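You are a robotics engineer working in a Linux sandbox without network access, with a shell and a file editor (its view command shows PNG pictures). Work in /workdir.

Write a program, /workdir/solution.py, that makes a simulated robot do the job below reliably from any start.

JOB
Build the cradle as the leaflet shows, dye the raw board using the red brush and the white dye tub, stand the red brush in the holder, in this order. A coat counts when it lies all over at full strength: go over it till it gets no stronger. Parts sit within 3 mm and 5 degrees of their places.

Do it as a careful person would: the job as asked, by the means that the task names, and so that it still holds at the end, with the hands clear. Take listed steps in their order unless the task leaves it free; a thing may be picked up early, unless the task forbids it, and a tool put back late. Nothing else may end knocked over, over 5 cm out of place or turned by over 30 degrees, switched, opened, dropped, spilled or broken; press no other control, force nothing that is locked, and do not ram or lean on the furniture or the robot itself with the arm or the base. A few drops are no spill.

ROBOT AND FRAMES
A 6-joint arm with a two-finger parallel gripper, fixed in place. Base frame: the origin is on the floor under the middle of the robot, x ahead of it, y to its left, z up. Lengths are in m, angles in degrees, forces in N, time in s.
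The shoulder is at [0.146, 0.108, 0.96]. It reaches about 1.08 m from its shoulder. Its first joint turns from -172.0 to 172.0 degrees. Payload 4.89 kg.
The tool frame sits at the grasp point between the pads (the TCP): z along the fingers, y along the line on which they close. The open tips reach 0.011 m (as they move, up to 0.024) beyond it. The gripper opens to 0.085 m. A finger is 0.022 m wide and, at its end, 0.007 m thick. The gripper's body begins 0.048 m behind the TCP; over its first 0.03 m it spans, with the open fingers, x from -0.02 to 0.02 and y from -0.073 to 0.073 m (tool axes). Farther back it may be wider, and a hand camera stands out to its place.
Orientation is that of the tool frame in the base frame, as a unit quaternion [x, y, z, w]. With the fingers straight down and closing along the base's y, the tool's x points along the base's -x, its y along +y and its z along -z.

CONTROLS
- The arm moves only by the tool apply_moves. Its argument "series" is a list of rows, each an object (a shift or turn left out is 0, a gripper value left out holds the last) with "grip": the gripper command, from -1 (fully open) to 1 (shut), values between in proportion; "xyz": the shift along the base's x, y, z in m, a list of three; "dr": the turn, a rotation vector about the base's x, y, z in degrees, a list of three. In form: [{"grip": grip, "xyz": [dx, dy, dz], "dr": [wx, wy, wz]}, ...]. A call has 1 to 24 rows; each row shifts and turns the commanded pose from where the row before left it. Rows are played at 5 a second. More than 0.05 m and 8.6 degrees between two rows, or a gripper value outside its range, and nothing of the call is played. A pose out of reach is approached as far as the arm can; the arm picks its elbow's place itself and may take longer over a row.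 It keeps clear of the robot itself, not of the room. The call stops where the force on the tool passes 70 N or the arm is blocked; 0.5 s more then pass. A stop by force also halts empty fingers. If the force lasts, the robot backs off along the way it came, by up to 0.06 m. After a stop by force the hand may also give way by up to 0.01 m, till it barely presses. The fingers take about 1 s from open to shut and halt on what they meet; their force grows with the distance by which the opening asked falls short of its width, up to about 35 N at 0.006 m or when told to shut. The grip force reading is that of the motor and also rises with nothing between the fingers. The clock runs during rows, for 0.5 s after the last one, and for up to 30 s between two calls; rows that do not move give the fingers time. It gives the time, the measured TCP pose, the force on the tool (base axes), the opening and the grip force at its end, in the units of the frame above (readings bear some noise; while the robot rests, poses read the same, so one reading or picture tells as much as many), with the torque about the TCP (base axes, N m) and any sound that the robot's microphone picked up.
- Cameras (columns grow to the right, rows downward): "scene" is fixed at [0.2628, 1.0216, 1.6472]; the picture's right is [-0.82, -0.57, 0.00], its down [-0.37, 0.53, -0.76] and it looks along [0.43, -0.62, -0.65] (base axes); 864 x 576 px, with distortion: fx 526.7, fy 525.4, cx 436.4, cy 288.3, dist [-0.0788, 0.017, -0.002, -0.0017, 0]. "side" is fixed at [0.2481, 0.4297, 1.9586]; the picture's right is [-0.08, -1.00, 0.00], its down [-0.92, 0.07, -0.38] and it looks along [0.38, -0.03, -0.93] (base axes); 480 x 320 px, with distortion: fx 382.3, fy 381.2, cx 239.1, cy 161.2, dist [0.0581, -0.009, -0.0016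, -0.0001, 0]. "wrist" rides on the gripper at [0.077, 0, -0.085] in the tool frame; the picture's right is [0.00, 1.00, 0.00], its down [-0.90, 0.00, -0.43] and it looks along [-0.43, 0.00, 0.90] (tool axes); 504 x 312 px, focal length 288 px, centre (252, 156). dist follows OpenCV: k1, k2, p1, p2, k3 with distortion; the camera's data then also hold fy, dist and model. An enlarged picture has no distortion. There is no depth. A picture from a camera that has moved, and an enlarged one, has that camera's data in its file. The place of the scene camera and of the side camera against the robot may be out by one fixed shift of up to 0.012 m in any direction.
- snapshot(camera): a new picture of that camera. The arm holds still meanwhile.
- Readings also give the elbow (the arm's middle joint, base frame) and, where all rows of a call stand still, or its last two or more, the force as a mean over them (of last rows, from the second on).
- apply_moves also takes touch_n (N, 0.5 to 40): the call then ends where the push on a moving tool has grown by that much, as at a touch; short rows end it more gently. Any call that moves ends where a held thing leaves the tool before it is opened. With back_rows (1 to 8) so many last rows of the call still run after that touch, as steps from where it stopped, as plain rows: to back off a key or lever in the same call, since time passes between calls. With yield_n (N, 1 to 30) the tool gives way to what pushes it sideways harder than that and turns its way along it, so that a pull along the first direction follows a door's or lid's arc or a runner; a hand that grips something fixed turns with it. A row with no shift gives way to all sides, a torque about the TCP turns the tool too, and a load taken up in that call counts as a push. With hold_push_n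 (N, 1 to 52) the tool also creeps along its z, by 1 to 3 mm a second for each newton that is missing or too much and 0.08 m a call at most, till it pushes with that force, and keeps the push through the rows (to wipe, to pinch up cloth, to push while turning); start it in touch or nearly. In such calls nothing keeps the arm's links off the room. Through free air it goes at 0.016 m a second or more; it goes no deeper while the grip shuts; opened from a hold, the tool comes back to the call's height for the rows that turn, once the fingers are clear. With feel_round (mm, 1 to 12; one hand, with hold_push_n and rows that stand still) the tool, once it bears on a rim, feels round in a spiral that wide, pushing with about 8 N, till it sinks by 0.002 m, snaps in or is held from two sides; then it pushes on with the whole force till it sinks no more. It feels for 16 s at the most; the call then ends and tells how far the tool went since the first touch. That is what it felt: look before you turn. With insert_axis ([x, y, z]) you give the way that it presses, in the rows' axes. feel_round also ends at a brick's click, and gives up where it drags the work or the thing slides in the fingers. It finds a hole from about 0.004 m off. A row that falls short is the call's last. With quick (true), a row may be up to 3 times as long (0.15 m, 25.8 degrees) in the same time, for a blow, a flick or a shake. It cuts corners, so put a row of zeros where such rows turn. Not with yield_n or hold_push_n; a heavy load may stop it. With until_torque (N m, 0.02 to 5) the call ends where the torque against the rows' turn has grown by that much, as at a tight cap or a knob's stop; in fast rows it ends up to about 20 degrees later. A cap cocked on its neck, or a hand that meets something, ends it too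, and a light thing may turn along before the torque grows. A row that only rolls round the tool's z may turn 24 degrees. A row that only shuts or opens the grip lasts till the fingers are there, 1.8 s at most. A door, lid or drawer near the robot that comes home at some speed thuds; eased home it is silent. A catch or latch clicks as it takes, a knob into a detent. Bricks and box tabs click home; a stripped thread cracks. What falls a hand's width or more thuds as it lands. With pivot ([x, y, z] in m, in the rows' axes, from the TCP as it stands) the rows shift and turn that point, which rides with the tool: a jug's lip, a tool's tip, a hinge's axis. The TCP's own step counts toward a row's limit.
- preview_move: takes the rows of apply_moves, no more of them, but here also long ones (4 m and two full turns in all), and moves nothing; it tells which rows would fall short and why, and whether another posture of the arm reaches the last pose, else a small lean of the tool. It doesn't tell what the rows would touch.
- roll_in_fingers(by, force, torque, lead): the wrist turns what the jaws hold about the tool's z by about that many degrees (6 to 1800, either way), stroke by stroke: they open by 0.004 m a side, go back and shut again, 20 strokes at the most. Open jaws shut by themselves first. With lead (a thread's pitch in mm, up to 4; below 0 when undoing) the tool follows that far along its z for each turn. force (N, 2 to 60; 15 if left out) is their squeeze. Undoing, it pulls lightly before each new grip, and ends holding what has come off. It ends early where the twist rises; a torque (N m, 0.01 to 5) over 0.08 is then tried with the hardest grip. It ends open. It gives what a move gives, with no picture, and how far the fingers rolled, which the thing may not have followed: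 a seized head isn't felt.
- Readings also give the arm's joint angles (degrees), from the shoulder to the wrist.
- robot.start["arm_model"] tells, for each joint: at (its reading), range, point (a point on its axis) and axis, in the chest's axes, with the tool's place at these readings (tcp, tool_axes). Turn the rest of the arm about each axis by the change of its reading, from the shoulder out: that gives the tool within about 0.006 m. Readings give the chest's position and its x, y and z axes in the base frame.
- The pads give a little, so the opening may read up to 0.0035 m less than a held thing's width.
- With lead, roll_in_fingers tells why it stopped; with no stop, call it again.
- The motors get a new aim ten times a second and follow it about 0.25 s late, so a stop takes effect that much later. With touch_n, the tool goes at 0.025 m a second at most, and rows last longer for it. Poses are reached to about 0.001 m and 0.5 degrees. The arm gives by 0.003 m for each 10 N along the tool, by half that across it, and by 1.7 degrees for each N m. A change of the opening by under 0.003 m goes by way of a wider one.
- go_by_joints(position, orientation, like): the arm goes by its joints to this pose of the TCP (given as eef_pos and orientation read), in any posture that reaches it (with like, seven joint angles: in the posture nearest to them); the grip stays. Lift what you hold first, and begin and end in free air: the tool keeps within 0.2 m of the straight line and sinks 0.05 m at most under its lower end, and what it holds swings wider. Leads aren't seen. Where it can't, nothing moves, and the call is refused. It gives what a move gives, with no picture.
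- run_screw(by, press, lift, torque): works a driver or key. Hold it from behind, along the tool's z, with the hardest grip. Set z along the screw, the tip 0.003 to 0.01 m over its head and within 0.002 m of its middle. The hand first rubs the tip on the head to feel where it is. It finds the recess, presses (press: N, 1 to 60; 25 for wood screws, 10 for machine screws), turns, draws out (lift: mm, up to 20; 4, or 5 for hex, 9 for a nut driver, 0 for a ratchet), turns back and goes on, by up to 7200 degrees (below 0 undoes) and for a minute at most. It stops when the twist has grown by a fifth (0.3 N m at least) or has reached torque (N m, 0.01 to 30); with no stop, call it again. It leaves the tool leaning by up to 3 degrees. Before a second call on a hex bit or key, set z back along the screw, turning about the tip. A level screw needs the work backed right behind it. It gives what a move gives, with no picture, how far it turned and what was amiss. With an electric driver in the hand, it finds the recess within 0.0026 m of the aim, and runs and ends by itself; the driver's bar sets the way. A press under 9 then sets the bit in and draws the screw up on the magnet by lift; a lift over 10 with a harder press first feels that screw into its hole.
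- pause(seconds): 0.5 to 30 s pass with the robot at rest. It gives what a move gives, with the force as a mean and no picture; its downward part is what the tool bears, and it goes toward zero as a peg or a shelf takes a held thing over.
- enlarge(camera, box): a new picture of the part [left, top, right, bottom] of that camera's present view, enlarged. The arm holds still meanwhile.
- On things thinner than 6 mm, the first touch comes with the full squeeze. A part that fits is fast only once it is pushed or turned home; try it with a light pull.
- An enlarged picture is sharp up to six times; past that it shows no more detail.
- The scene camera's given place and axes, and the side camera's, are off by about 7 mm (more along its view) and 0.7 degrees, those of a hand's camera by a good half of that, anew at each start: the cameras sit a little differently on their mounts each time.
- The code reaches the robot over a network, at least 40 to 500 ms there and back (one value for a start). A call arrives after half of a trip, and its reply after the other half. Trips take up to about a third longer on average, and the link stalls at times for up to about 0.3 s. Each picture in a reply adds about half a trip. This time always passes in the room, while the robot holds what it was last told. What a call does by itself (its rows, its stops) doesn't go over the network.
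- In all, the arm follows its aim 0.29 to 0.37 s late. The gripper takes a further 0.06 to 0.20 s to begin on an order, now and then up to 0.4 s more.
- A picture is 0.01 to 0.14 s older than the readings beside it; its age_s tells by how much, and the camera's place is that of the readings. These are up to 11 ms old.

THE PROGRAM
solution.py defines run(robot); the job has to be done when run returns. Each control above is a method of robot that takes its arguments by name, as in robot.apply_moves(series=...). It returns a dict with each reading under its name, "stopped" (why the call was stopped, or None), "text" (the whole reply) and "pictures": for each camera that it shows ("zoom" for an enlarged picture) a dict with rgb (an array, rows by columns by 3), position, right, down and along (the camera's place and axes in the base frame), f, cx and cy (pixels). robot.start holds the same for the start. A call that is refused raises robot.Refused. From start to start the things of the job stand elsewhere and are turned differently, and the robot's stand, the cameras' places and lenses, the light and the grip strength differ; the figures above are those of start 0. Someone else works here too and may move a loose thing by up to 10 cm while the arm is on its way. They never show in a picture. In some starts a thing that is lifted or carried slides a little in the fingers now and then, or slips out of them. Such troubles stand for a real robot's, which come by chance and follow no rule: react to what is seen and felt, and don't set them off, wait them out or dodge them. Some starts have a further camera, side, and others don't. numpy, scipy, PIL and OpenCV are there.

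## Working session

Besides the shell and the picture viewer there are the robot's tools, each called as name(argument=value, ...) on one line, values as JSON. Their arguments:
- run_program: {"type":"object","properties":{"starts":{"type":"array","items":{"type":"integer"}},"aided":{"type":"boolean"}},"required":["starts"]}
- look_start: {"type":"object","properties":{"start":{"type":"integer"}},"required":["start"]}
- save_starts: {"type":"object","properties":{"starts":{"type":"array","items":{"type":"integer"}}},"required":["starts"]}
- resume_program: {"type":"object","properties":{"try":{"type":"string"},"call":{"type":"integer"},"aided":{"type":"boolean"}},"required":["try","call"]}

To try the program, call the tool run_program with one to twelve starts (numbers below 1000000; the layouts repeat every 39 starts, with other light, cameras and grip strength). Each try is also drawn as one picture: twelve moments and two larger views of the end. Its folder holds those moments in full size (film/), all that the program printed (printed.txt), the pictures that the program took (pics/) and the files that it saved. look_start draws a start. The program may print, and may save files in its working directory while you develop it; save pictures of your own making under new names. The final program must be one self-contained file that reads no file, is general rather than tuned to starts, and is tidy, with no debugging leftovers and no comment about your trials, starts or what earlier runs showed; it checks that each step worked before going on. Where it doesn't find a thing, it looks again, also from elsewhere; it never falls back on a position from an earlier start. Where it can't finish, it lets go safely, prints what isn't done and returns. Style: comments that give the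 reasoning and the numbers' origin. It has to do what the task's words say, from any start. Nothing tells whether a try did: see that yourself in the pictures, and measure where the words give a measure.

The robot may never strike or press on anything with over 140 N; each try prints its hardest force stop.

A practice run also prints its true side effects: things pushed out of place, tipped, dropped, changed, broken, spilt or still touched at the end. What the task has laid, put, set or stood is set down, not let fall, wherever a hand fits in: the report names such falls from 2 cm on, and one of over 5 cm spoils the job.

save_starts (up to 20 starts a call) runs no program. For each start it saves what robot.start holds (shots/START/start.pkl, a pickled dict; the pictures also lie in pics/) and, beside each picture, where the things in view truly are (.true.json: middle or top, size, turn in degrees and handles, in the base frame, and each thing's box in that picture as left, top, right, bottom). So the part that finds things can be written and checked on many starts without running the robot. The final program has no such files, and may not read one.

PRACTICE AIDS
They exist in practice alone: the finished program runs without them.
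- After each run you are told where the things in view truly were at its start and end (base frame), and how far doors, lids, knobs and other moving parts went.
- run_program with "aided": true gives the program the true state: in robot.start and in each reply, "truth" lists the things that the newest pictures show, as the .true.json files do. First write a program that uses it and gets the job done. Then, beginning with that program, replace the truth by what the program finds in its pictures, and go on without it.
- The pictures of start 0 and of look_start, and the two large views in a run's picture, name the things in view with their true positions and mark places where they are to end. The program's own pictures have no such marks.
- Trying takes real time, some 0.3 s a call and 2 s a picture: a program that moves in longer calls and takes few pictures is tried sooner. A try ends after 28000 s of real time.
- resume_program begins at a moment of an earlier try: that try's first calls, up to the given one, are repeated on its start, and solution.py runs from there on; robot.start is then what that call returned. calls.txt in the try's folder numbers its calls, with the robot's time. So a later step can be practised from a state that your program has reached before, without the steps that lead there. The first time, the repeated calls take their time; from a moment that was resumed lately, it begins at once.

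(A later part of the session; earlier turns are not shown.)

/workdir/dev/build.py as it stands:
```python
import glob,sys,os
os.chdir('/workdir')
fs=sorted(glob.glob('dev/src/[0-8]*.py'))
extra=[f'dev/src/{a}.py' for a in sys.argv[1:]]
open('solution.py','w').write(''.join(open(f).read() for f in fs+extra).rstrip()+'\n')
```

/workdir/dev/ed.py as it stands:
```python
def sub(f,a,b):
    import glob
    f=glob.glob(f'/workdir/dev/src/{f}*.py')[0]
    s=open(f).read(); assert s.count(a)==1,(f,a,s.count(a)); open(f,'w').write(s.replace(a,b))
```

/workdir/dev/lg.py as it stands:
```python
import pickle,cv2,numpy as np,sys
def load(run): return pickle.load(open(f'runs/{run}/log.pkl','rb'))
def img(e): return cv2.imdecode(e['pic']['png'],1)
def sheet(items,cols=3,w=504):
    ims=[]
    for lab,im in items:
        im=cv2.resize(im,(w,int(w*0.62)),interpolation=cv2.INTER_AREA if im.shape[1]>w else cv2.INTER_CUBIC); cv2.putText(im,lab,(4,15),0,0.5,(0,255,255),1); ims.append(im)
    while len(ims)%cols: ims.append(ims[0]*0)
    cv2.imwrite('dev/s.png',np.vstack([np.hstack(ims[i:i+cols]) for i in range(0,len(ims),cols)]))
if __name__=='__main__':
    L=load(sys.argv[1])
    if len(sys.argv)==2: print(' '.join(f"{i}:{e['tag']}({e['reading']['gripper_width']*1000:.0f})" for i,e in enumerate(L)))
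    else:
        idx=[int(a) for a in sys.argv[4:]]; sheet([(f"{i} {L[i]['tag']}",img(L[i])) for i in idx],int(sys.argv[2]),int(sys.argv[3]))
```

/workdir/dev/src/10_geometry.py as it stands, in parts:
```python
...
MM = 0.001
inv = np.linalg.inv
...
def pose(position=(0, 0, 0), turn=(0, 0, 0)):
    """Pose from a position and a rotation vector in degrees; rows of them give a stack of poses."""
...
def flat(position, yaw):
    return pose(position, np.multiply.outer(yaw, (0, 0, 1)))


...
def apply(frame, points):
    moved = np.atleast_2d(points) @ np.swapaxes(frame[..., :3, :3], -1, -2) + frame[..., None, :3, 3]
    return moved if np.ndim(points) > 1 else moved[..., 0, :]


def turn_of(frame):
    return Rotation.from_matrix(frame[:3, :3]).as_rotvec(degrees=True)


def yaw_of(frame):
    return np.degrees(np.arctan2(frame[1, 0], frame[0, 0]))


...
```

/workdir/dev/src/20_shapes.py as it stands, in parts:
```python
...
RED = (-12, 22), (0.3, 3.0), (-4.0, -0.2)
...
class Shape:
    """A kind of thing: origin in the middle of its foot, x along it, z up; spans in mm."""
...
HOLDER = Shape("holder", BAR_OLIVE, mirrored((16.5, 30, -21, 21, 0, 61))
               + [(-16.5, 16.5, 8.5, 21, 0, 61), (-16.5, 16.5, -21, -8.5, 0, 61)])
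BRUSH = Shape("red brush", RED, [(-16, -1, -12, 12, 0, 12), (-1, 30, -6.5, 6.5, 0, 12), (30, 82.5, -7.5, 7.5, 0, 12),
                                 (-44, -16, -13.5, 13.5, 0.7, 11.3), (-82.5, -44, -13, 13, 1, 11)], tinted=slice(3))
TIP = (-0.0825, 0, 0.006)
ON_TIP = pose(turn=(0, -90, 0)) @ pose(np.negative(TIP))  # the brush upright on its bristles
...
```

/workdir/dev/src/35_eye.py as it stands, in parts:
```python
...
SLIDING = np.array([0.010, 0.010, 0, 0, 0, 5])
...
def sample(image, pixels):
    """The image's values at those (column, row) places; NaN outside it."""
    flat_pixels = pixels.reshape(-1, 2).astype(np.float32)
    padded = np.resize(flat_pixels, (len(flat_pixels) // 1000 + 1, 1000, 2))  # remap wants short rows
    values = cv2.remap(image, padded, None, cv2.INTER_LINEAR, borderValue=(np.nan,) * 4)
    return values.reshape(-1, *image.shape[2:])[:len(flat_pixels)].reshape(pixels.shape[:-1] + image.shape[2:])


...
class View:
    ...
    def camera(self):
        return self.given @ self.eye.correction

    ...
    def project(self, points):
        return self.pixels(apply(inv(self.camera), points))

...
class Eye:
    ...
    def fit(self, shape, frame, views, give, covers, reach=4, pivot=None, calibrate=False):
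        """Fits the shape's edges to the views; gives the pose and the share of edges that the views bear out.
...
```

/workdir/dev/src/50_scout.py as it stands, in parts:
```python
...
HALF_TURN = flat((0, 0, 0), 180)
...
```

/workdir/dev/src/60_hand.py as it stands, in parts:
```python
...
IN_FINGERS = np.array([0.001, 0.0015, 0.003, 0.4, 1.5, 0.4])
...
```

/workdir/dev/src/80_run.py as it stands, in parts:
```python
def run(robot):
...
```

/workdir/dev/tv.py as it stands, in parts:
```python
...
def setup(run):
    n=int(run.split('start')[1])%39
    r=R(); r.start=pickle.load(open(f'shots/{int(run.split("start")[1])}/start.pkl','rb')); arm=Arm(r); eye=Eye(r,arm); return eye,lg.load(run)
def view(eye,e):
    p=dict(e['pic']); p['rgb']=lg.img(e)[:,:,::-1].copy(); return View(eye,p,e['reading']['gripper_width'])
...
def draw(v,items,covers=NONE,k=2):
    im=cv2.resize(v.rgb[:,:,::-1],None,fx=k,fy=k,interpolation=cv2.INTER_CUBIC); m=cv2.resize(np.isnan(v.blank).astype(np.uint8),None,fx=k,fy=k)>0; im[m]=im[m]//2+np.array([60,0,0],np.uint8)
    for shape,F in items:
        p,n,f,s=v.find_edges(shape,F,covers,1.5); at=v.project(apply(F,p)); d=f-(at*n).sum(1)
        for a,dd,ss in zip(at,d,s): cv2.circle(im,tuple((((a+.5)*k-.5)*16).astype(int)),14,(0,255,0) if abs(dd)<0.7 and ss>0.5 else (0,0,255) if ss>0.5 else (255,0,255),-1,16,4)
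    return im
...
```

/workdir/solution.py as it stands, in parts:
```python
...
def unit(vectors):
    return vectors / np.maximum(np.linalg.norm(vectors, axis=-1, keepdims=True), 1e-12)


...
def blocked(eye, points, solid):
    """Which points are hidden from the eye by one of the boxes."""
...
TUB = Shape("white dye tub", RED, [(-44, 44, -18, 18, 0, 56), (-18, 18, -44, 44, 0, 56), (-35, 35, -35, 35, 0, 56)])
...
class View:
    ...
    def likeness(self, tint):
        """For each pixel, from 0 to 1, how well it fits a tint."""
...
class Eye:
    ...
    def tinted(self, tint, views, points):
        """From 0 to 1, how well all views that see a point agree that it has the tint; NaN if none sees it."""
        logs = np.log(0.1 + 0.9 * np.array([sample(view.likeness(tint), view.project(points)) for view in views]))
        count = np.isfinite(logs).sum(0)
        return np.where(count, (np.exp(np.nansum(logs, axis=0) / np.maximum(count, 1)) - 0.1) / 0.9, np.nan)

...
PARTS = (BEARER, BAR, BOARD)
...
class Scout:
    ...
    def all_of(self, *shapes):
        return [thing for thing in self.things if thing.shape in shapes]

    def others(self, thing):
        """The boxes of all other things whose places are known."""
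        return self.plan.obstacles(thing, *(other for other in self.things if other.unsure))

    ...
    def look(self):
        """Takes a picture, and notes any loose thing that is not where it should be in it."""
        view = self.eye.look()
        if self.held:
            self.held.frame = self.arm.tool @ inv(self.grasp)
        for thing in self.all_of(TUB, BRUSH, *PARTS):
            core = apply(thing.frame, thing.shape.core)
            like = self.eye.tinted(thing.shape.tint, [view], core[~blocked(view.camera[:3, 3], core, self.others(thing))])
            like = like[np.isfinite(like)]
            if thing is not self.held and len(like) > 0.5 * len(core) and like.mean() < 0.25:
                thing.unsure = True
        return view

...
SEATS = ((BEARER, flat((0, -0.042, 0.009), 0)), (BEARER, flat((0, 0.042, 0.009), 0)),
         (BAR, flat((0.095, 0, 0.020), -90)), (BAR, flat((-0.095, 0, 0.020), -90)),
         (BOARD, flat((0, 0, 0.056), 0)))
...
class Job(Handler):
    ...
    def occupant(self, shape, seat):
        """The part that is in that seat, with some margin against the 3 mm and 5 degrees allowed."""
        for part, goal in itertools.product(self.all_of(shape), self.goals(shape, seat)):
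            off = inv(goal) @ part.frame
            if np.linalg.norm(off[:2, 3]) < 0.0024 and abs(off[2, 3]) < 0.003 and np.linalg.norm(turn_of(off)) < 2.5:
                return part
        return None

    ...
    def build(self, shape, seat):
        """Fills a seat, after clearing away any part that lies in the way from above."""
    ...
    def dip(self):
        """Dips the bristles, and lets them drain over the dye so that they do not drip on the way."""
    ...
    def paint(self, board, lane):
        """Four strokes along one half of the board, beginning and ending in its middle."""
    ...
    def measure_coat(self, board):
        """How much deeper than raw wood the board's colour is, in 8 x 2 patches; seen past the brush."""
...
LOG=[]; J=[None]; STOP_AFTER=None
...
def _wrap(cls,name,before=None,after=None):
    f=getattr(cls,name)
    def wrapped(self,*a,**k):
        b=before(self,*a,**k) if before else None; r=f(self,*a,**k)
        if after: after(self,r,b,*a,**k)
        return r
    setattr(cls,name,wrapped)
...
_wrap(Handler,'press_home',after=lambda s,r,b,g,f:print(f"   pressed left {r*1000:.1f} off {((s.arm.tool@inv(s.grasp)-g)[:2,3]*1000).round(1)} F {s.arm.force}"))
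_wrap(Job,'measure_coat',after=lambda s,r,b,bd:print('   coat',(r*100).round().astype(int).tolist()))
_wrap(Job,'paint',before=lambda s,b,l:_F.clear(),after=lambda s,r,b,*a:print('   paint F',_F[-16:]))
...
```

```bash
cd /workdir && python3 dev/lg.py 018_start0 3 504 22 35 48 55 54 59 ; cp dev/s.png dev/s23.png;  python3 dev/lg.py 018_start11 3 504 16 35 55; python3 -c "
import cv2,numpy as np
cv2.imwrite('dev/s.png',np.vstack([cv2.imread('dev/s23.png'),cv2.imread('dev/s.png')]))"; ls -la --time-style=full-iso runs/018_start0 runs/018_start11 | head -30; cat dev/tv.py
```

```text
runs/018_start0:
total 14040
drwxr-xr-x  4 agent agent     4096 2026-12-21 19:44:24.405567243 +0000 .
drwxr-xr-x 22 agent agent     4096 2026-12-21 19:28:13.233526539 +0000 ..
-rw-r--r--  1 agent agent    10246 1970-01-01 00:00:00.000000000 +0000 calls.txt
drwxr-xr-x  2 agent agent     4096 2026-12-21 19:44:24.177567233 +0000 film
-rw-r--r--  1 agent agent  1699421 1970-01-01 00:00:00.000000000 +0000 film.png
-rw-r--r--  1 agent agent 12559392 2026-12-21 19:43:40.773565414 +0000 log.pkl
drwxr-xr-x  2 agent agent     4096 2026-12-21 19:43:37.725908353 +0000 pics
-rw-r--r--  1 agent agent     8033 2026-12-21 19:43:40.773565414 +0000 printed.txt
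-rw-r--r--  1 agent agent    76626 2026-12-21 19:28:13.250606569 +0000 solution.py

runs/018_start11:
total 14548
drwxr-xr-x  4 agent agent     4096 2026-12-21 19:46:07.425571560 +0000 .
drwxr-xr-x 22 agent agent     4096 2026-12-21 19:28:13.233526539 +0000 ..
-rw-r--r--  1 agent agent    10038 1970-01-01 00:00:00.000000000 +0000 calls.txt
drwxr-xr-x  2 agent agent     4096 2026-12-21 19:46:07.289571555 +0000 film
-rw-r--r--  1 agent agent  1700502 1970-01-01 00:00:00.000000000 +0000 film.png
-rw-r--r--  1 agent agent 13077987 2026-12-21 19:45:31.121570039 +0000 log.pkl
drwxr-xr-x  2 agent agent     4096 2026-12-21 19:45:27.451805178 +0000 pics
-rw-r--r--  1 agent agent     8092 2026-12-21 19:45:31.121570039 +0000 printed.txt
-rw-r--r--  1 agent agent    76626 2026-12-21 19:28:12.867938549 +0000 solution.py
import sys,pickle,time; sys.path[:0]=['.','dev']
from solution import *
import lg
class R: pass
def setup(run):
    n=int(run.split('start')[1])%39
    r=R(); r.start=pickle.load(open(f'shots/{int(run.split("start")[1])}/start.pkl','rb')); arm=Arm(r); eye=Eye(r,arm); return eye,lg.load(run)
def view(eye,e):
    p=dict(e['pic']); p['rgb']=lg.img(e)[:,:,::-1].copy(); return View(eye,p,e['reading']['gripper_width'])
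NONE=boxes((0,1,0,1,0,1))
def draw(v,items,covers=NONE,k=2):
    im=cv2.resize(v.rgb[:,:,::-1],None,fx=k,fy=k,interpolation=cv2.INTER_CUBIC); m=cv2.resize(np.isnan(v.blank).astype(np.uint8),None,fx=k,fy=k)>0; im[m]=im[m]//2+np.array([60,0,0],np.uint8)
    for shape,F in items:
        p,n,f,s=v.find_edges(shape,F,covers,1.5); at=v.project(apply(F,p)); d=f-(at*n).sum(1)
        for a,dd,ss in zip(at,d,s): cv2.circle(im,tuple((((a+.5)*k-.5)*16).astype(int)),14,(0,255,0) if abs(dd)<0.7 and ss>0.5 else (0,0,255) if ss>0.5 else (255,0,255),-1,16,4)
    return im
def fmt(F): return f"{(F[:3,3]*1000).round(1)} yaw {yaw_of(F):.1f}"
if __name__=='__main__':
  for run in ('017_start0','014_start4','014_start6','014_start11','014_start23'):
    eye,L=setup(run); V=[view(eye,e) for e in L[:8]]; eye.balance(V[:3]); t=time.time()
    pts=eye.random.uniform((0.4,-0.5,0.73),(1.1,0.9,0.89),(100000,3)); pts=pts[eye.tinted(PLATE.tint,V[:3],pts)>0.6][:10000]
    c=eye.climb(PLATE,V[:3],flat(pts,eye.random.uniform(0,180,len(pts))),FLOATING)
    print(run,len(pts),[(fmt(F),eye.match(PLATE,V[:3],F).round(2)) for F in c[:2]],time.time()-t)
    F,q=eye.fit(PLATE,c[0],V[:3],FLOATING,NONE); print('  survey',fmt(F),round(q,2))
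    F,q=eye.fit(PLATE,F,V,FLOATING,NONE,reach=10,calibrate=True); print('  calib',fmt(F),round(q,2),(eye.correction[:3,3]*1000).round(1),turn_of(eye.correction).round(2),time.time()-t)
    F,q=eye.fit(PLATE,F,V,FLOATING,NONE,reach=3,calibrate=True); print('  calib',fmt(F),round(q,2),(eye.correction[:3,3]*1000).round(1),turn_of(eye.correction).round(2),time.time()-t)
    print('  expect',fmt(L[0]['things'][0][1]))
    if run=='017_start0': lg.sheet([(str(i),draw(V[i],[(PLATE,F)])) for i in (1,3,4,6)],2,900)
```

View /workdir/dev/s.png

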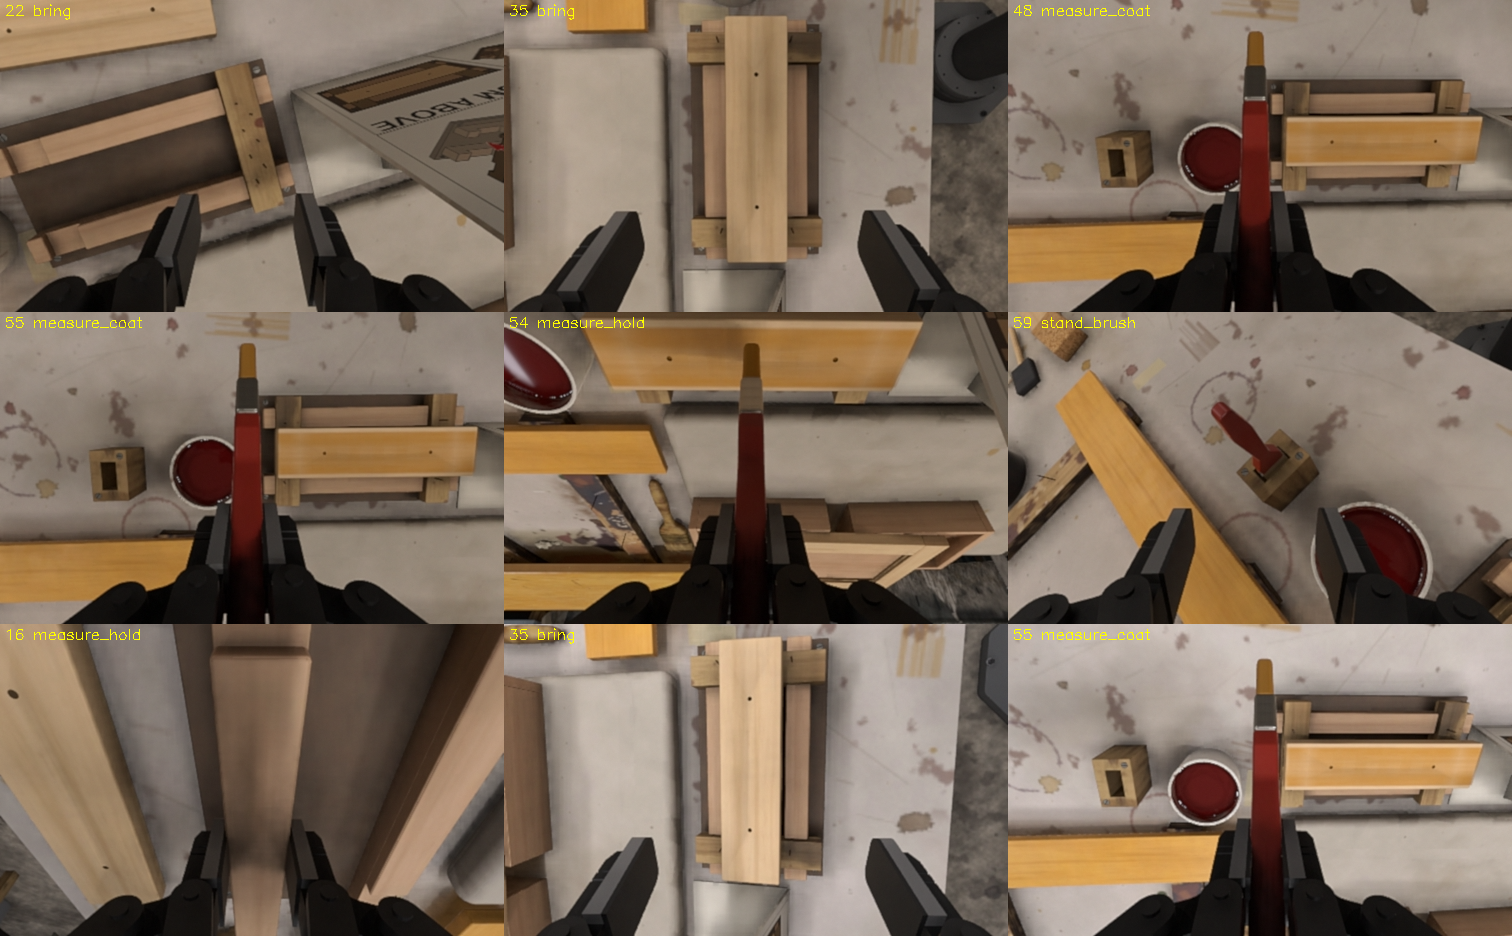

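```bash
cd /workdir && cat > dev/rb.py <<'E'
# rectified board tops: rb.py RUN idx...
import sys; sys.path[:0]=['.','dev']
from tv import *
def rect(eye,e,F=None):
    eye.correction=e['correction']; eye.white=e['white']; v=view(eye,e)
    F=[f for n,f,u in e['things'] if n=='board'][0] if F is None else F
    if F[:3,0]@e['origin'][:3,0]<0: F=F@HALF_TURN
    X,Y=np.meshgrid(np.arange(-120,120,.5),np.arange(-33,33,.5)); P=np.stack([X,Y,0*X+15.8],-1)*MM
    px=v.project(apply(F,P.reshape(-1,3))).reshape(*X.shape,2)
    rgb=np.nan_to_num(sample(v.rgb.astype(np.float32),px)).astype(np.uint8); c=sample(v.colour,px)-eye.white
    d=np.nan_to_num(c[...,0]+c[...,1]); return rgb[:,:,::-1],d
if __name__=='__main__':
    rows=[]
    for a in sys.argv[1:]:
        if 'start' in a: eye,L=setup(a); run=a; continue
        im,d=rect(eye,L[int(a)]); im=im.copy(); cv2.putText(im,run[4:]+' '+a,(4,12),0,0.45,(0,255,255),1)
        rows.append(np.hstack([im,cv2.applyColorMap(np.clip((d-0.2)/0.9*255,0,255).astype(np.uint8),cv2.COLORMAP_TURBO)]))
    cv2.imwrite('dev/s.png',np.vstack(rows))
E
python3 dev/rb.py 018_start0 35 48 55 60 61 018_start11 35 55 61
```

```text
(no output)
```

View /workdir/dev/s.png

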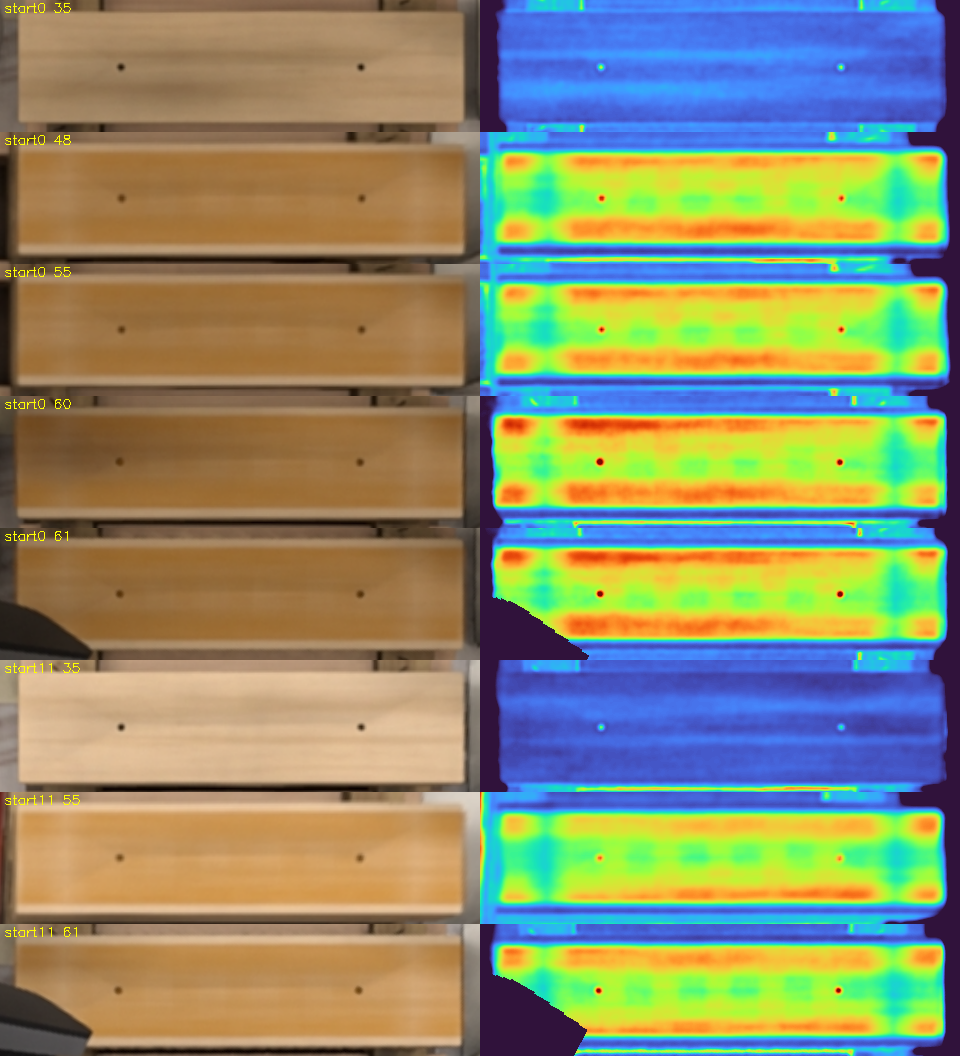

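```bash
cd /workdir && cat > dev/tb.py <<'E'
import sys; sys.path[:0]=['.','dev']
from tv import *
def truepose(e,off):
    F=[f for n,f,u in e['things'] if n=='red brush'][0].copy()
    if e['held']:
        r=e['reading']; T=pose(r['eef_pos'],Rotation.from_quat(r['orientation']).as_rotvec(degrees=True)); F=T@inv(e['held'][1])
    c=[x for x in e['truth'] if x['name']=='red brush'][0]['centre']
    return pose(np.array(c)+off-apply(F,(0,0,0.006)))@F
if __name__=='__main__':
    eye,L=setup('018_start0'); ims=[]
    for i in (41,47,39,37):
        e=L[i]; eye.correction=e['correction']; eye.white=e['white']; v=view(eye,e); F=truepose(e,np.array([0.6,0.6,-0.3])*MM)
        im=draw(v,[(BRUSH,F)],k=4); c=v.project(apply(F,(0,0,0.006)))*4; x=int(np.clip(c[0]-180,0,2016-360)); ims.append(im[:1000,x:x+360])
    cv2.imwrite('dev/s.png',np.hstack(ims))
E
python3 dev/tb.py
```

```text
(no output)
```

View /workdir/dev/s.png

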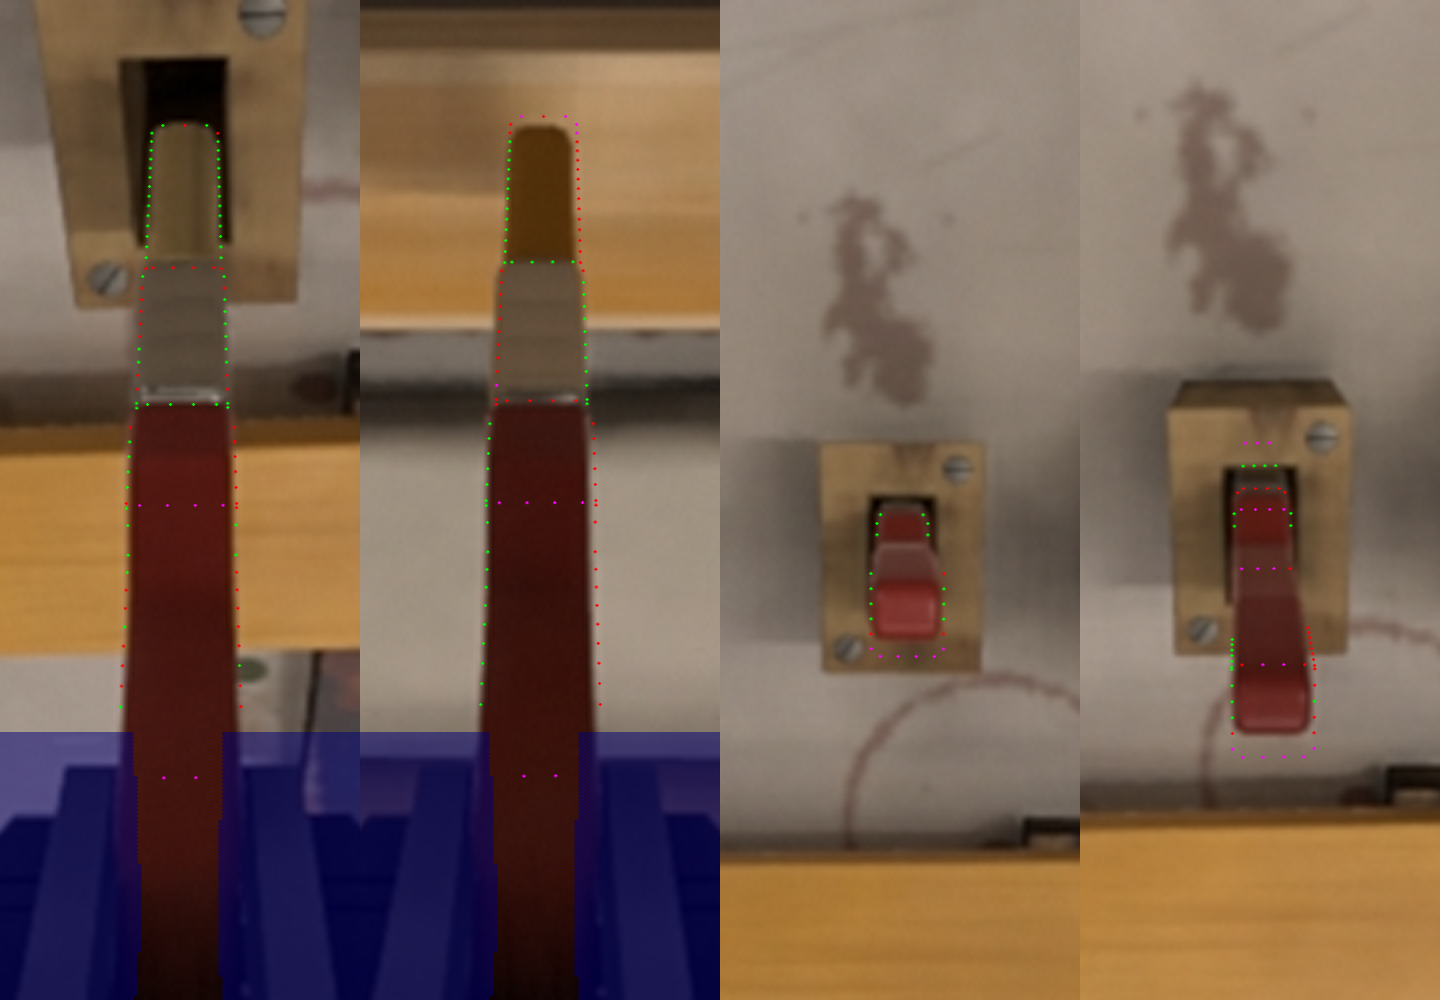

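```bash
cd /workdir && cat > dev/tb2.py <<'E'
import sys; sys.path[:0]=['.','dev']
from tb import *
rows=[]
def rect(v,F,z):
    X,Y=np.meshgrid(np.arange(-90,95,1/7),np.arange(-20,20,1/7)); P=np.stack([X,Y,0*X+z],-1)*MM
    px=v.project(apply(F,P.reshape(-1,3))).reshape(*X.shape,2).astype(np.float32)
    im=cv2.remap(v.rgb[:,:,::-1].copy(),px,None,cv2.INTER_CUBIC); im=np.clip(im*1.4,0,255).astype(np.uint8)
    for x in range(-80,91,10): cv2.putText(im,str(x),((x+90)*7-8,12),0,0.35,(0,255,255)); im[20:30,(x+90)*7]=255
    for x0,x1,y0,y1 in [(b[0,3]-b[0,0],b[0,3]+b[0,0],b[1,3]-b[1,1],b[1,3]+b[1,1]) for b in BRUSH.solid/MM]: cv2.rectangle(im,(int((x0+90)*7),int((y0+20)*7)),(int((x1+90)*7),int((y1+20)*7)),(0,255,0),1)
    return im
for run,idx,off in(('018_start0',(36,38,),[0.6,0.6,-0.3]),('018_start11',(36,38),[.5,-1.2,0])):
    eye,L=setup(run)
    for i in idx:
        e=L[i]; eye.correction=e['correction']; eye.white=e['white']; v=view(eye,e); F=truepose(e,np.array(off)*MM)
        rows.append(rect(v,F,12 if apply(inv(F),v.camera[:3,3])[2]>0 else 0))
cv2.imwrite('dev/s.png',np.vstack(rows))
E
python3 dev/tb2.py; grep -h -A12 '"red brush"' shots/0/pics/*wrist*.true.json | tr -d ' \n' | cut -c1-400
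```

```text
{"time_s":0.0,"things":[{"name":"notchedbearer","centre":[0.573,0.597,0.812],"size":[0.25,0.024,0.024],"yaw":92.0,"tilt":0,"foot_top_z":[0.8,0.824]},{"name":"shortnailbar","centre":[0.613,0.009,0.818],"size":[0.03,0.136,0.036],"yaw":0.0,"tilt":0,"foot_top_z":[0.8,0.836],"box":[296,139,370,156]},{"name":"notchedbearer","centre":[0.67,0.578,0.812],"size":[0.25,0.024,0.024],"yaw":-86.0,"tilt":0,"foot
```

View /workdir/dev/s.png

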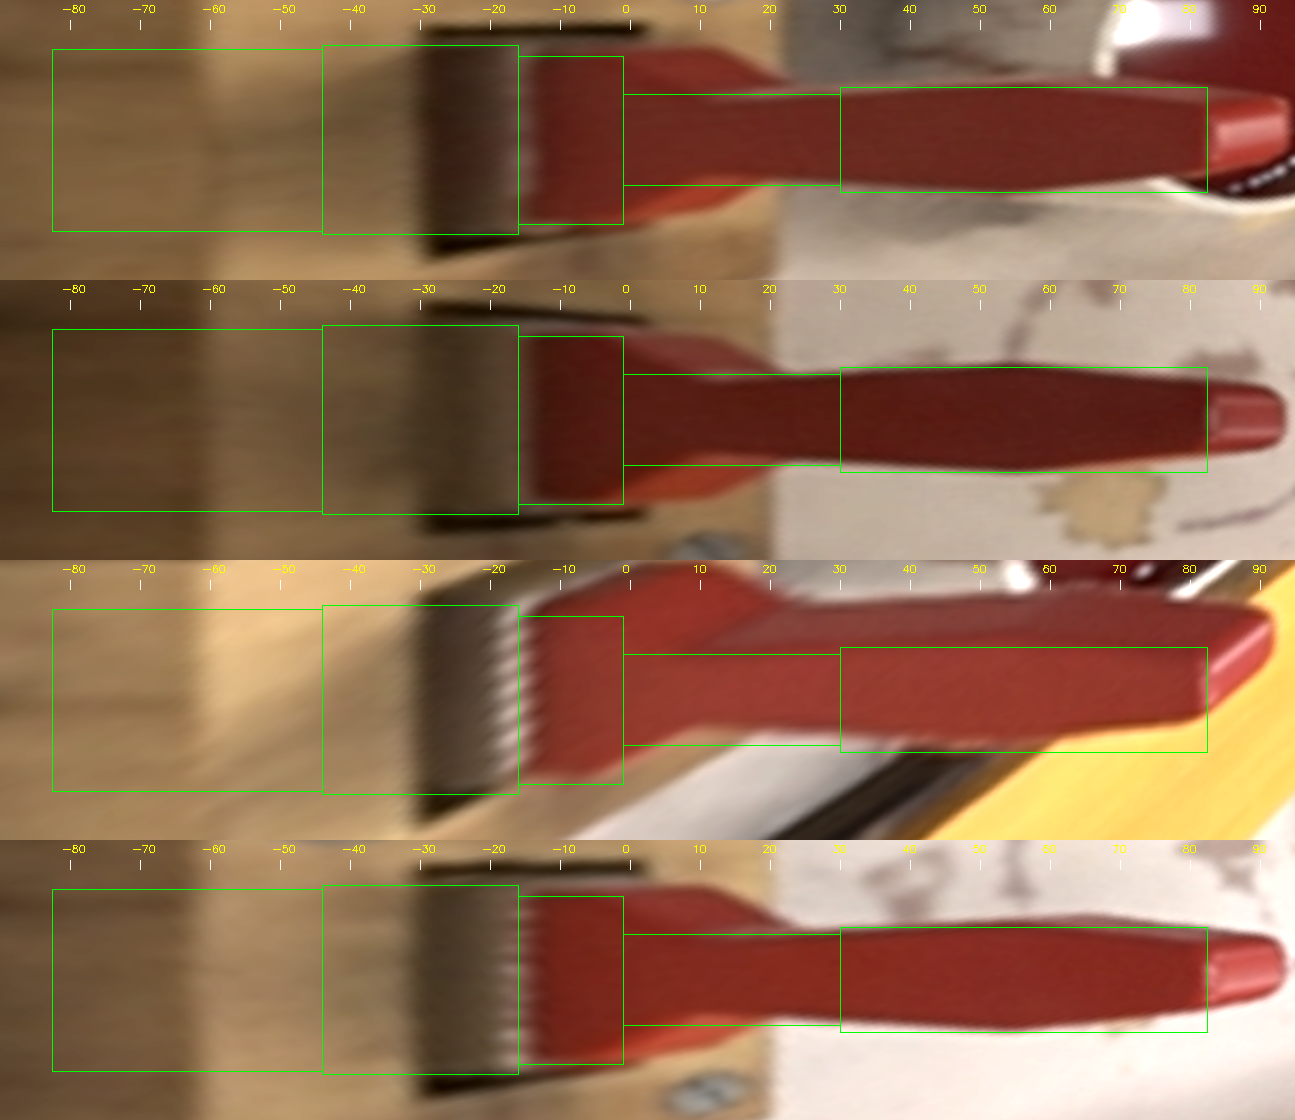

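```bash
cd /workdir && python3 - <<'E'
import sys; sys.path.insert(0,'dev')
from ed import sub
sub('20','''BRUSH = Shape("red brush", RED, [(-16, -1, -12, 12, 0, 12), (-1, 30, -6.5, 6.5, 0, 12), (30, 82.5, -7.5, 7.5, 0, 12),
                                 (-44, -16, -13.5, 13.5, 0.7, 11.3), (-82.5, -44, -13, 13, 1, 11)], tinted=slice(3))
''','''
# The brush lies flat in its own frame: handle, ferrule, bristles. The handle's outline is then widened to its profile.
BRUSH = Shape("red brush", RED, [(-16, 82.5, -5, 5, 0.2, 11.8), (-44, -16, -13.5, 13.5, 0.2, 11.8), (-82.5, -44, -13, 13, 1.2, 10.8)],
              [(-16, 0, -12, 12, 0, 12), (0, 82.5, -7.5, 7.5, 0, 12)], tinted=slice(1))
for _points in (BRUSH.edges[:, 0], BRUSH.core, BRUSH.shell):
    _points[:, 1] *= np.interp(_points[:, 0] / MM, (-15.9, -5, 10, 54, 82.5), (12, 12, 5.7, 7.7, 5.2), left=5) / 5
''')
E
python3 dev/build.py; cat > dev/tb3.py <<'E'
import sys; sys.path[:0]=['.','dev']
from tb import *
D=[]
for run,off in(('018_start0',[0.6,0.6,-0.3]),('018_start11',[.5,-1.2,0])):
    eye,L=setup(run)
    for i,e in enumerate(L):
        if e['held'] and e['held'][0]=='red brush' and e['tag']=='measure_hold' or i in (39,40):
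            eye.correction=e['correction']; eye.white=e['white']; v=view(eye,e); F=truepose(e,np.array(off)*MM)
            r=e['reading']; T=pose(r['eef_pos'],Rotation.from_quat(r['orientation']).as_rotvec(degrees=True))
            pivot=flat(T[:3,3],yaw_of(T@flat((0,0,0),90))-90); G=F
            cov=[f for n,f,u in e['things'] if n=='holder'][0]@HOLDER.hull
            for k in range(3): G,q=eye.fit(BRUSH,G,[v],IN_FINGERS,cov,10,pivot) if i>40 else eye.fit(BRUSH,G,[v],SLIDING,cov,6)
            print(run,i,round(q,2),((apply(G,(0,0,.006))-apply(F,(0,0,.006)))*1000).round(1),turn_of(G@inv(F)).round(1))
E
python3 dev/tb3.py
```

```text
018_start0 39 0.89 [-0.5 -0.1  0. ] [ 0.   0.  -1.1]
018_start0 40 0.75 [ 1.  -0.4  0. ] [ 0.   0.  -0.6]
018_start0 41 0.82 [ 0.1 -0.1 -0.3] [0.  0.4 0.1]
018_start0 43 0.79 [-0.5 -0.5  0.6] [-0.   0.3  0. ]
018_start0 44 0.88 [ 1.5  0.1 -0.6] [-0.1 -0.9  0. ]
018_start0 46 0.79 [ 0.5 -0.7  0.1] [-0.1  0.1  0. ]
018_start0 47 0.88 [ 1.5 -0.4 -1.3] [-0.1 -0.7  0.1]
018_start0 50 0.81 [-0.2 -0.5 -0.2] [ 0.1  0.5 -0. ]
018_start0 51 0.88 [ 1.5 -0.5 -1.2] [ 0.  -0.8  0. ]
018_start0 53 0.83 [-0.6 -0.5  0. ] [-0.   0.6 -0. ]
018_start0 54 0.87 [ 1.8  0.  -1.5] [ 0.  -1.3  0. ]
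018_start0 56 0.85 [ 0.5 -0.2 -1. ] [-0.  -0.2  0. ]
018_start11 39 0.67 [0.1 0.4 0. ] [-0.   0.   3.7]
018_start11 40 0.75 [0.2 0.5 0. ] [ 0.  -0.   1.5]
018_start11 41 0.84 [-0.7  0.5 -0.1] [ 0.1  1.  -0. ]
018_start11 43 0.8 [ 0.2  0.4 -1.2] [-0.1 -0.4 -0. ]
018_start11 44 0.87 [ 0.9  0.2 -2.4] [-0.1 -1.1 -0. ]
018_start11 46 0.79 [-0.4  0.1 -0.5] [0.  0.4 0. ]
018_start11 47 0.89 [ 1.4  0.  -2.3] [-0.  -1.1 -0. ]
018_start11 50 0.79 [-0.1 -0.3 -0.5] [ 0.1  0.1 -0. ]
018_start11 51 0.88 [ 1.3 -0.5 -1.7] [-0.1 -1.5  0. ]
018_start11 53 0.8 [ 0.3  0.1 -0.7] [ 0.2 -0.2 -0. ]
018_start11 54 0.89 [ 1.9  0.5 -2.6] [ 0.  -2.2 -0. ]
018_start11 56 0.84 [ 0.4 -0.2 -1.2] [ 0.  -0.6 -0. ]
```

```bash
cd /workdir && python3 - <<'E'
import sys; sys.path.insert(0,'dev')
from ed import sub
sub('50','''        for thing in self.all_of(TUB, BRUSH, *PARTS):
            core = apply(thing.frame, thing.shape.core)
            like = self.eye.tinted(thing.shape.tint, [view], core[~blocked(view.camera[:3, 3], core, self.others(thing))])
''','''        camera = view.camera[:3, 3]
        for thing in self.all_of(TUB, BRUSH, *PARTS):
            core = apply(thing.frame, thing.shape.core)
            steep = unit(camera - core)[:, 2] > 0.75  # at a slant the tub's wall hides the dye
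            like = self.eye.tinted(thing.shape.tint, [view], core[steep & ~blocked(camera, core, self.others(thing))])
''')
sub('35','''        logs = np.log(0.1 + 0.9 * np.array([sample(view.likeness(tint), view.project(points)) for view in views]))''','''        logs = np.log(0.1 + 0.9 * np.array([sample(view.likeness(tint), view.project(points)) for view in views]))''')
sub('90',"""_wrap(Job,'measure_coat',after=lambda s,r,b,bd:print('   coat',""","""_wrap(Job,'measure_coat',after=lambda s,r,b,bd:print(f'   coat #{len(LOG)-1}',""")
E
cat > dev/src/94_lane.py <<'E'
_dye=Job.dye
def _dye2(self):
    _dye(self)
    if self.coated and not getattr(self,'extra',0):
        self.extra=1; b=self.occupant(*SEATS[-1])
        self.dip(); self.paint(b,0); self.measure_coat(b)
        self.dip(); self.paint(b,0.021); self.paint(b,-0.021); self.measure_coat(b)
Job.dye=_dye2
E
python3 - <<'E'
import sys; sys.path[:0]=['/workdir','/workdir/dev']
import os; os.chdir('/workdir'); os.system('python3 dev/build.py 90_dev 94_lane')
import solution as S, numpy as np
print(S.sample(np.zeros((5,5),np.float32),np.zeros((0,2))).shape)
E
(for i in $(seq 1 60); do free -m | awk 'NR==2{print $3}'; sleep 15; done > dev/mem.txt &)
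```

```text
(0,)
```

run_program(starts=[1,2,3,4,5,6,7,8], aided=true)

```text
start 1: the simulator could not run this start; take another

start 2: the program ran to its end; ended at 1315 s after 666 calls; force stops 0; side effects: none; picture: runs/019_start2/film.png
truly, at the start (base frame, m): notched bearer middle [0.71, 0.55, 0.812], turned -89.0 degrees; short nail bar middle [0.705, -0.006, 0.818], turned 163.0 degrees; notched bearer middle [0.768, 0.525, 0.812], turned -85.0 degrees; short nail bar middle [0.789, -0.176, 0.818], turned 107.0 degrees; raw board middle [0.708, 0.244, 0.808], turned -88.0 degrees; red brush middle [0.878, -0.065, 0.886], turned -90.0 degrees; white dye tub middle [0.841, 0.027, 0.828], turned 40.0 degrees; holder top [0.878, -0.065, 0.804], turned -90.0 degrees
truly, at the end (base frame, m): notched bearer middle [0.897, 0.24, 0.821], turned 90.0 degrees; short nail bar middle [0.856, 0.335, 0.838], turned -90.0 degrees; notched bearer middle [0.813, 0.24, 0.821], turned 90.0 degrees; short nail bar middle [0.856, 0.145, 0.838], turned -90.0 degrees; raw board middle [0.855, 0.24, 0.864], turned -90.0 degrees; red brush middle [0.878, -0.061, 0.886], turned -90.0 degrees; white dye tub middle [0.841, 0.027, 0.828], turned 40.0 degrees; holder top [0.878, -0.065, 0.804], turned -90.0 degrees

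   paint F [-0.4, 0.2, 2.5, 3.4, 3.8, 2.2, 1.7, 3.7, 1.8, 3.1, 3.5, 2.6, 1.3, 3.1, 3.1, 0.8]
   locate #83 q0.77 board err [ 0.9 -1.4  1.4] yaw -0.2
   coat #83 [40, 42, 44, 42, 45, 42, 41, 37, 41, 44, 47, 50, 50, 47, 47, 37]
   hold #84 q0.84 moved [-0.8  0.4  0.4] [ 0.   0.1 -0.4] red brush err [0.4 0.5 1. ] tilt 1/1
   pressed left 0.1 off [-0.3 -0.3] F [ 0.2 -0.2  3. ]
   locate #87 q0.52 red brush err [1.7 1.3 1.2] tilt 2/3
   locate #89 q0.90 board err [ 0.7 -0.1  1.4] yaw -0.3
   locate #89 q0.98 bearer err [ 1.3 -0.   1.1] yaw -0.1
   locate #89 q0.75 bearer err [1.3 0.5 1.1] yaw 0.0
   locate #89 q0.90 nail bar err [0.7 0.6 1.1] yaw -0.2
   locate #89 q0.87 nail bar err [ 0.1 -0.3  1.1] yaw 0.1
Done: cradle built, board dyed, brush in its holder.
cpu 67 clock 1315.1 pictures 90

start 3: the program ran to its end; ended at 1047 s after 514 calls; force stops 0; side effects: none; picture: runs/019_start3/film.png
truly, at the start (base frame, m): notched bearer middle [0.593, 0.53, 0.812], turned -96.0 degrees; short nail bar middle [0.619, -0.135, 0.818], turned -6.0 degrees; notched bearer middle [0.664, 0.59, 0.812], turned 87.0 degrees; short nail bar middle [0.706, -0.164, 0.818], turned 172.0 degrees; raw board middle [0.631, 0.241, 0.808], turned -92.0 degrees; red brush middle [0.778, -0.065, 0.886], turned -90.0 degrees; white dye tub middle [0.699, 0.027, 0.828], turned 144.0 degrees; holder top [0.778, -0.065, 0.804], turned -90.0 degrees
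truly, at the end (base frame, m): notched bearer middle [0.797, 0.24, 0.821], turned 90.0 degrees; short nail bar middle [0.756, 0.336, 0.838], turned -90.0 degrees; notched bearer middle [0.713, 0.24, 0.821], turned -90.0 degrees; short nail bar middle [0.755, 0.145, 0.838], turned -90.0 degrees; raw board middle [0.755, 0.24, 0.864], turned -90.0 degrees; red brush middle [0.778, -0.065, 0.886], turned -90.0 degrees; white dye tub middle [0.699, 0.027, 0.828], turned 144.0 degrees; holder top [0.778, -0.065, 0.804], turned -90.0 degrees
.8  0.2]
   paint F [-0.1, 0.1, 2.5, 3.2, 2.6, 1.6, 2.1, 3.8, 2.9, 3.2, 2.7, 1.1, 2.2, 3.5, 3.1, -1.0]
   locate #61 q0.97 board err [ 0.6 -0.6  0.7] yaw -0.2
   coat #61 [44, 49, 51, 49, 51, 48, 46, 42, 45, 48, 49, 53, 53, 49, 49, 43]
   hold #62 q0.88 moved [0.1 0.1 0.1] [ 0.   0.  -0.1] red brush err [-0.3 -0.4  0.6]
   pressed left -0.2 off [0.3 0.6] F [ 0.  -0.3  4.3]
   locate #65 q0.69 red brush err [ 1.5  0.1 -0.7]
   locate #67 q0.88 board err [ 0.7 -0.2  0.7] yaw -0.4
   locate #67 q0.96 bearer err [ 1.2 -0.2  0.4] yaw -0.2
   locate #67 q0.92 bearer err [ 1.3 -0.2  0.4] yaw -0.3
   locate #67 q0.89 nail bar err [ 1.3 -0.1  0.4] yaw 0.0
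   locate #67 q0.88 nail bar err [ 0.8 -0.8  0.4] yaw -0.0
Done: cradle built, board dyed, brush in its holder.
cpu 61 clock 1046.8 pictures 68

start 4: the simulator could not run this start; take another

start 5: the simulator could not run this start; take another

start 6: the simulator could not run this start; take another

start 7: the simulator could not run this start; take another

start 8: the simulator could not run this start; take another
```

```bash
cd /workdir; tr '\n' ' ' < dev/mem.txt; free -m; ls -la --time-style=full-iso runs/019_*; cat /sys/fs/cgroup/memory.max /sys/fs/cgroup/memory.events /sys/fs/cgroup/memory.peak 2>/dev/null; dmesg 2>/dev/null | tail -5
```

```text
348 331 324 323 323 557 666 705 791 839 839 964 1112 1150 1226 1288 1296 1289 1262 1262 1264 1262 1287 1304 1308 1300 1303 1307 1296 1321 1325 1310 1296 1304 1297 1305 1283 1308 1301 1312 1311 1327 1361 1365 1369 1367 1371 1363 1367 1357 1349 1364 1364 1364 1369 1369 1368 1367 1368 1368                total        used        free      shared  buff/cache   available
Mem:            3987         344        3583          13         288        3643
Swap:              0           0           0
runs/019_start1:
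total 188
drwxr-xr-x  4 agent agent  4096 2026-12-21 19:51:25.821584905 +0000 .
drwxr-xr-x 30 agent agent  4096 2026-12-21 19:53:02.813588970 +0000 ..
drwxr-xr-x  2 agent agent 65536 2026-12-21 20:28:43.079825250 +0000 .link
drwxr-xr-x  2 agent agent 20480 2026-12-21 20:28:29.025759772 +0000 pics
-rw-r--r--  1 agent agent 14379 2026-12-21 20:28:30.397678142 +0000 printed.txt
-rw-r--r--  1 agent agent 77357 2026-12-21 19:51:24.454548188 +0000 solution.py

runs/019_start2:
total 21396
drwxr-xr-x  4 agent agent     4096 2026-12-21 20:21:25.309660325 +0000 .
drwxr-xr-x 30 agent agent     4096 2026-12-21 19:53:02.813588970 +0000 ..
-rw-r--r--  1 agent agent    15734 1970-01-01 00:00:00.000000000 +0000 calls.txt
drwxr-xr-x  2 agent agent     4096 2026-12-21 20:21:21.093660149 +0000 film
-rw-r--r--  1 agent agent  1726434 1970-01-01 00:00:00.000000000 +0000 film.png
-rw-r--r--  1 agent agent 20047551 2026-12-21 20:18:57.209654118 +0000 log.pkl
drwxr-xr-x  2 agent agent    12288 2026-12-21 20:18:52.908683047 +0000 pics
-rw-r--r--  1 agent agent    11056 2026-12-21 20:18:57.225654119 +0000 printed.txt
-rw-r--r--  1 agent agent    77357 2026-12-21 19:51:23.429375768 +0000 solution.py

runs/019_start3:
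total 16772
drwxr-xr-x  4 agent agent     4096 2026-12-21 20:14:37.829643247 +0000 .
drwxr-xr-x 30 agent agent     4096 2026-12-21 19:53:02.813588970 +0000 ..
-rw-r--r--  1 agent agent    12008 1970-01-01 00:00:00.000000000 +0000 calls.txt
drwxr-xr-x  2 agent agent     4096 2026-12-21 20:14:35.249643139 +0000 film
-rw-r--r--  1 agent agent  1676436 1970-01-01 00:00:00.000000000 +0000 film.png
-rw-r--r--  1 agent agent 15373463 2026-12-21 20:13:14.121639739 +0000 log.pkl
drwxr-xr-x  2 agent agent     4096 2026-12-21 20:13:09.628559632 +0000 pics
-rw-r--r--  1 agent agent     9061 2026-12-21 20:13:14.129639739 +0000 printed.txt
-rw-r--r--  1 agent agent    77357 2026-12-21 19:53:02.823553682 +0000 solution.py

runs/019_start4:
total 144
drwxr-xr-x  4 agent agent  4096 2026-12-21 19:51:24.853584864 +0000 .
drwxr-xr-x 30 agent agent  4096 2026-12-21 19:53:02.813588970 +0000 ..
drwxr-xr-x  2 agent agent 36864 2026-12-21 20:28:26.205447927 +0000 .link
drwxr-xr-x  2 agent agent 12288 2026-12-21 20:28:14.614772043 +0000 pics
-rw-r--r--  1 agent agent  8100 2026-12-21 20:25:58.621671781 +0000 printed.txt
-rw-r--r--  1 agent agent 77357 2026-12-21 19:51:23.531643551 +0000 solution.py

runs/019_start5:
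total 104
drwxr-xr-x  4 agent agent  4096 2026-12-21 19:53:03.269588989 +0000 .
drwxr-xr-x 30 agent agent  4096 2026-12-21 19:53:02.813588970 +0000 ..
drwxr-xr-x  2 agent agent 12288 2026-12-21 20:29:14.902437063 +0000 .link
drwxr-xr-x  2 agent agent  4096 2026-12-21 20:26:41.896352043 +0000 pics
-rw-r--r--  1 agent agent  3084 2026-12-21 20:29:14.893680007 +0000 printed.txt
-rw-r--r--  1 agent agent 77357 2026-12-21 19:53:01.811953568 +0000 solution.py

runs/019_start6:
total 192
drwxr-xr-x  4 agent agent  4096 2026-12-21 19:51:24.765584861 +0000 .
drwxr-xr-x 30 agent agent  4096 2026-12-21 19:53:02.813588970 +0000 ..
drwxr-xr-x  2 agent agent 65536 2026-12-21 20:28:41.053678588 +0000 .link
drwxr-xr-x  2 agent agent 20480 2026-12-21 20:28:40.720398053 +0000 pics
-rw-r--r--  1 agent agent 15219 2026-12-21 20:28:40.961678585 +0000 printed.txt
-rw-r--r--  1 agent agent 77357 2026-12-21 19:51:23.414122094 +0000 solution.py

runs/019_start7:
total 144
drwxr-xr-x  4 agent agent  4096 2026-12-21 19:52:53.905588597 +0000 .
drwxr-xr-x 30 agent agent  4096 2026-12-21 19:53:02.813588970 +0000 ..
drwxr-xr-x  2 agent agent 36864 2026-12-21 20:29:04.648362822 +0000 .link
drwxr-xr-x  2 agent agent 12288 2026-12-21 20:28:51.274123738 +0000 pics
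-rw-r--r--  1 agent agent  7530 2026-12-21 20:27:45.381676255 +0000 printed.txt
-rw-r--r--  1 agent agent 77357 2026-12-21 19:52:52.276397750 +0000 solution.py

runs/019_start8:
total 136
drwxr-xr-x  4 agent agent  4096 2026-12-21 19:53:03.245588988 +0000 .
drwxr-xr-x 30 agent agent  4096 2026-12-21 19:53:02.813588970 +0000 ..
drwxr-xr-x  2 agent agent 20480 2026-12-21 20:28:41.248093219 +0000 .link
drwxr-xr-x  2 agent agent 20480 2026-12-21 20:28:27.236055499 +0000 pics
-rw-r--r--  1 agent agent  2142 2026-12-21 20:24:34.369668249 +0000 printed.txt
-rw-r--r--  1 agent agent 77357 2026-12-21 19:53:01.807260666 +0000 solution.py
```

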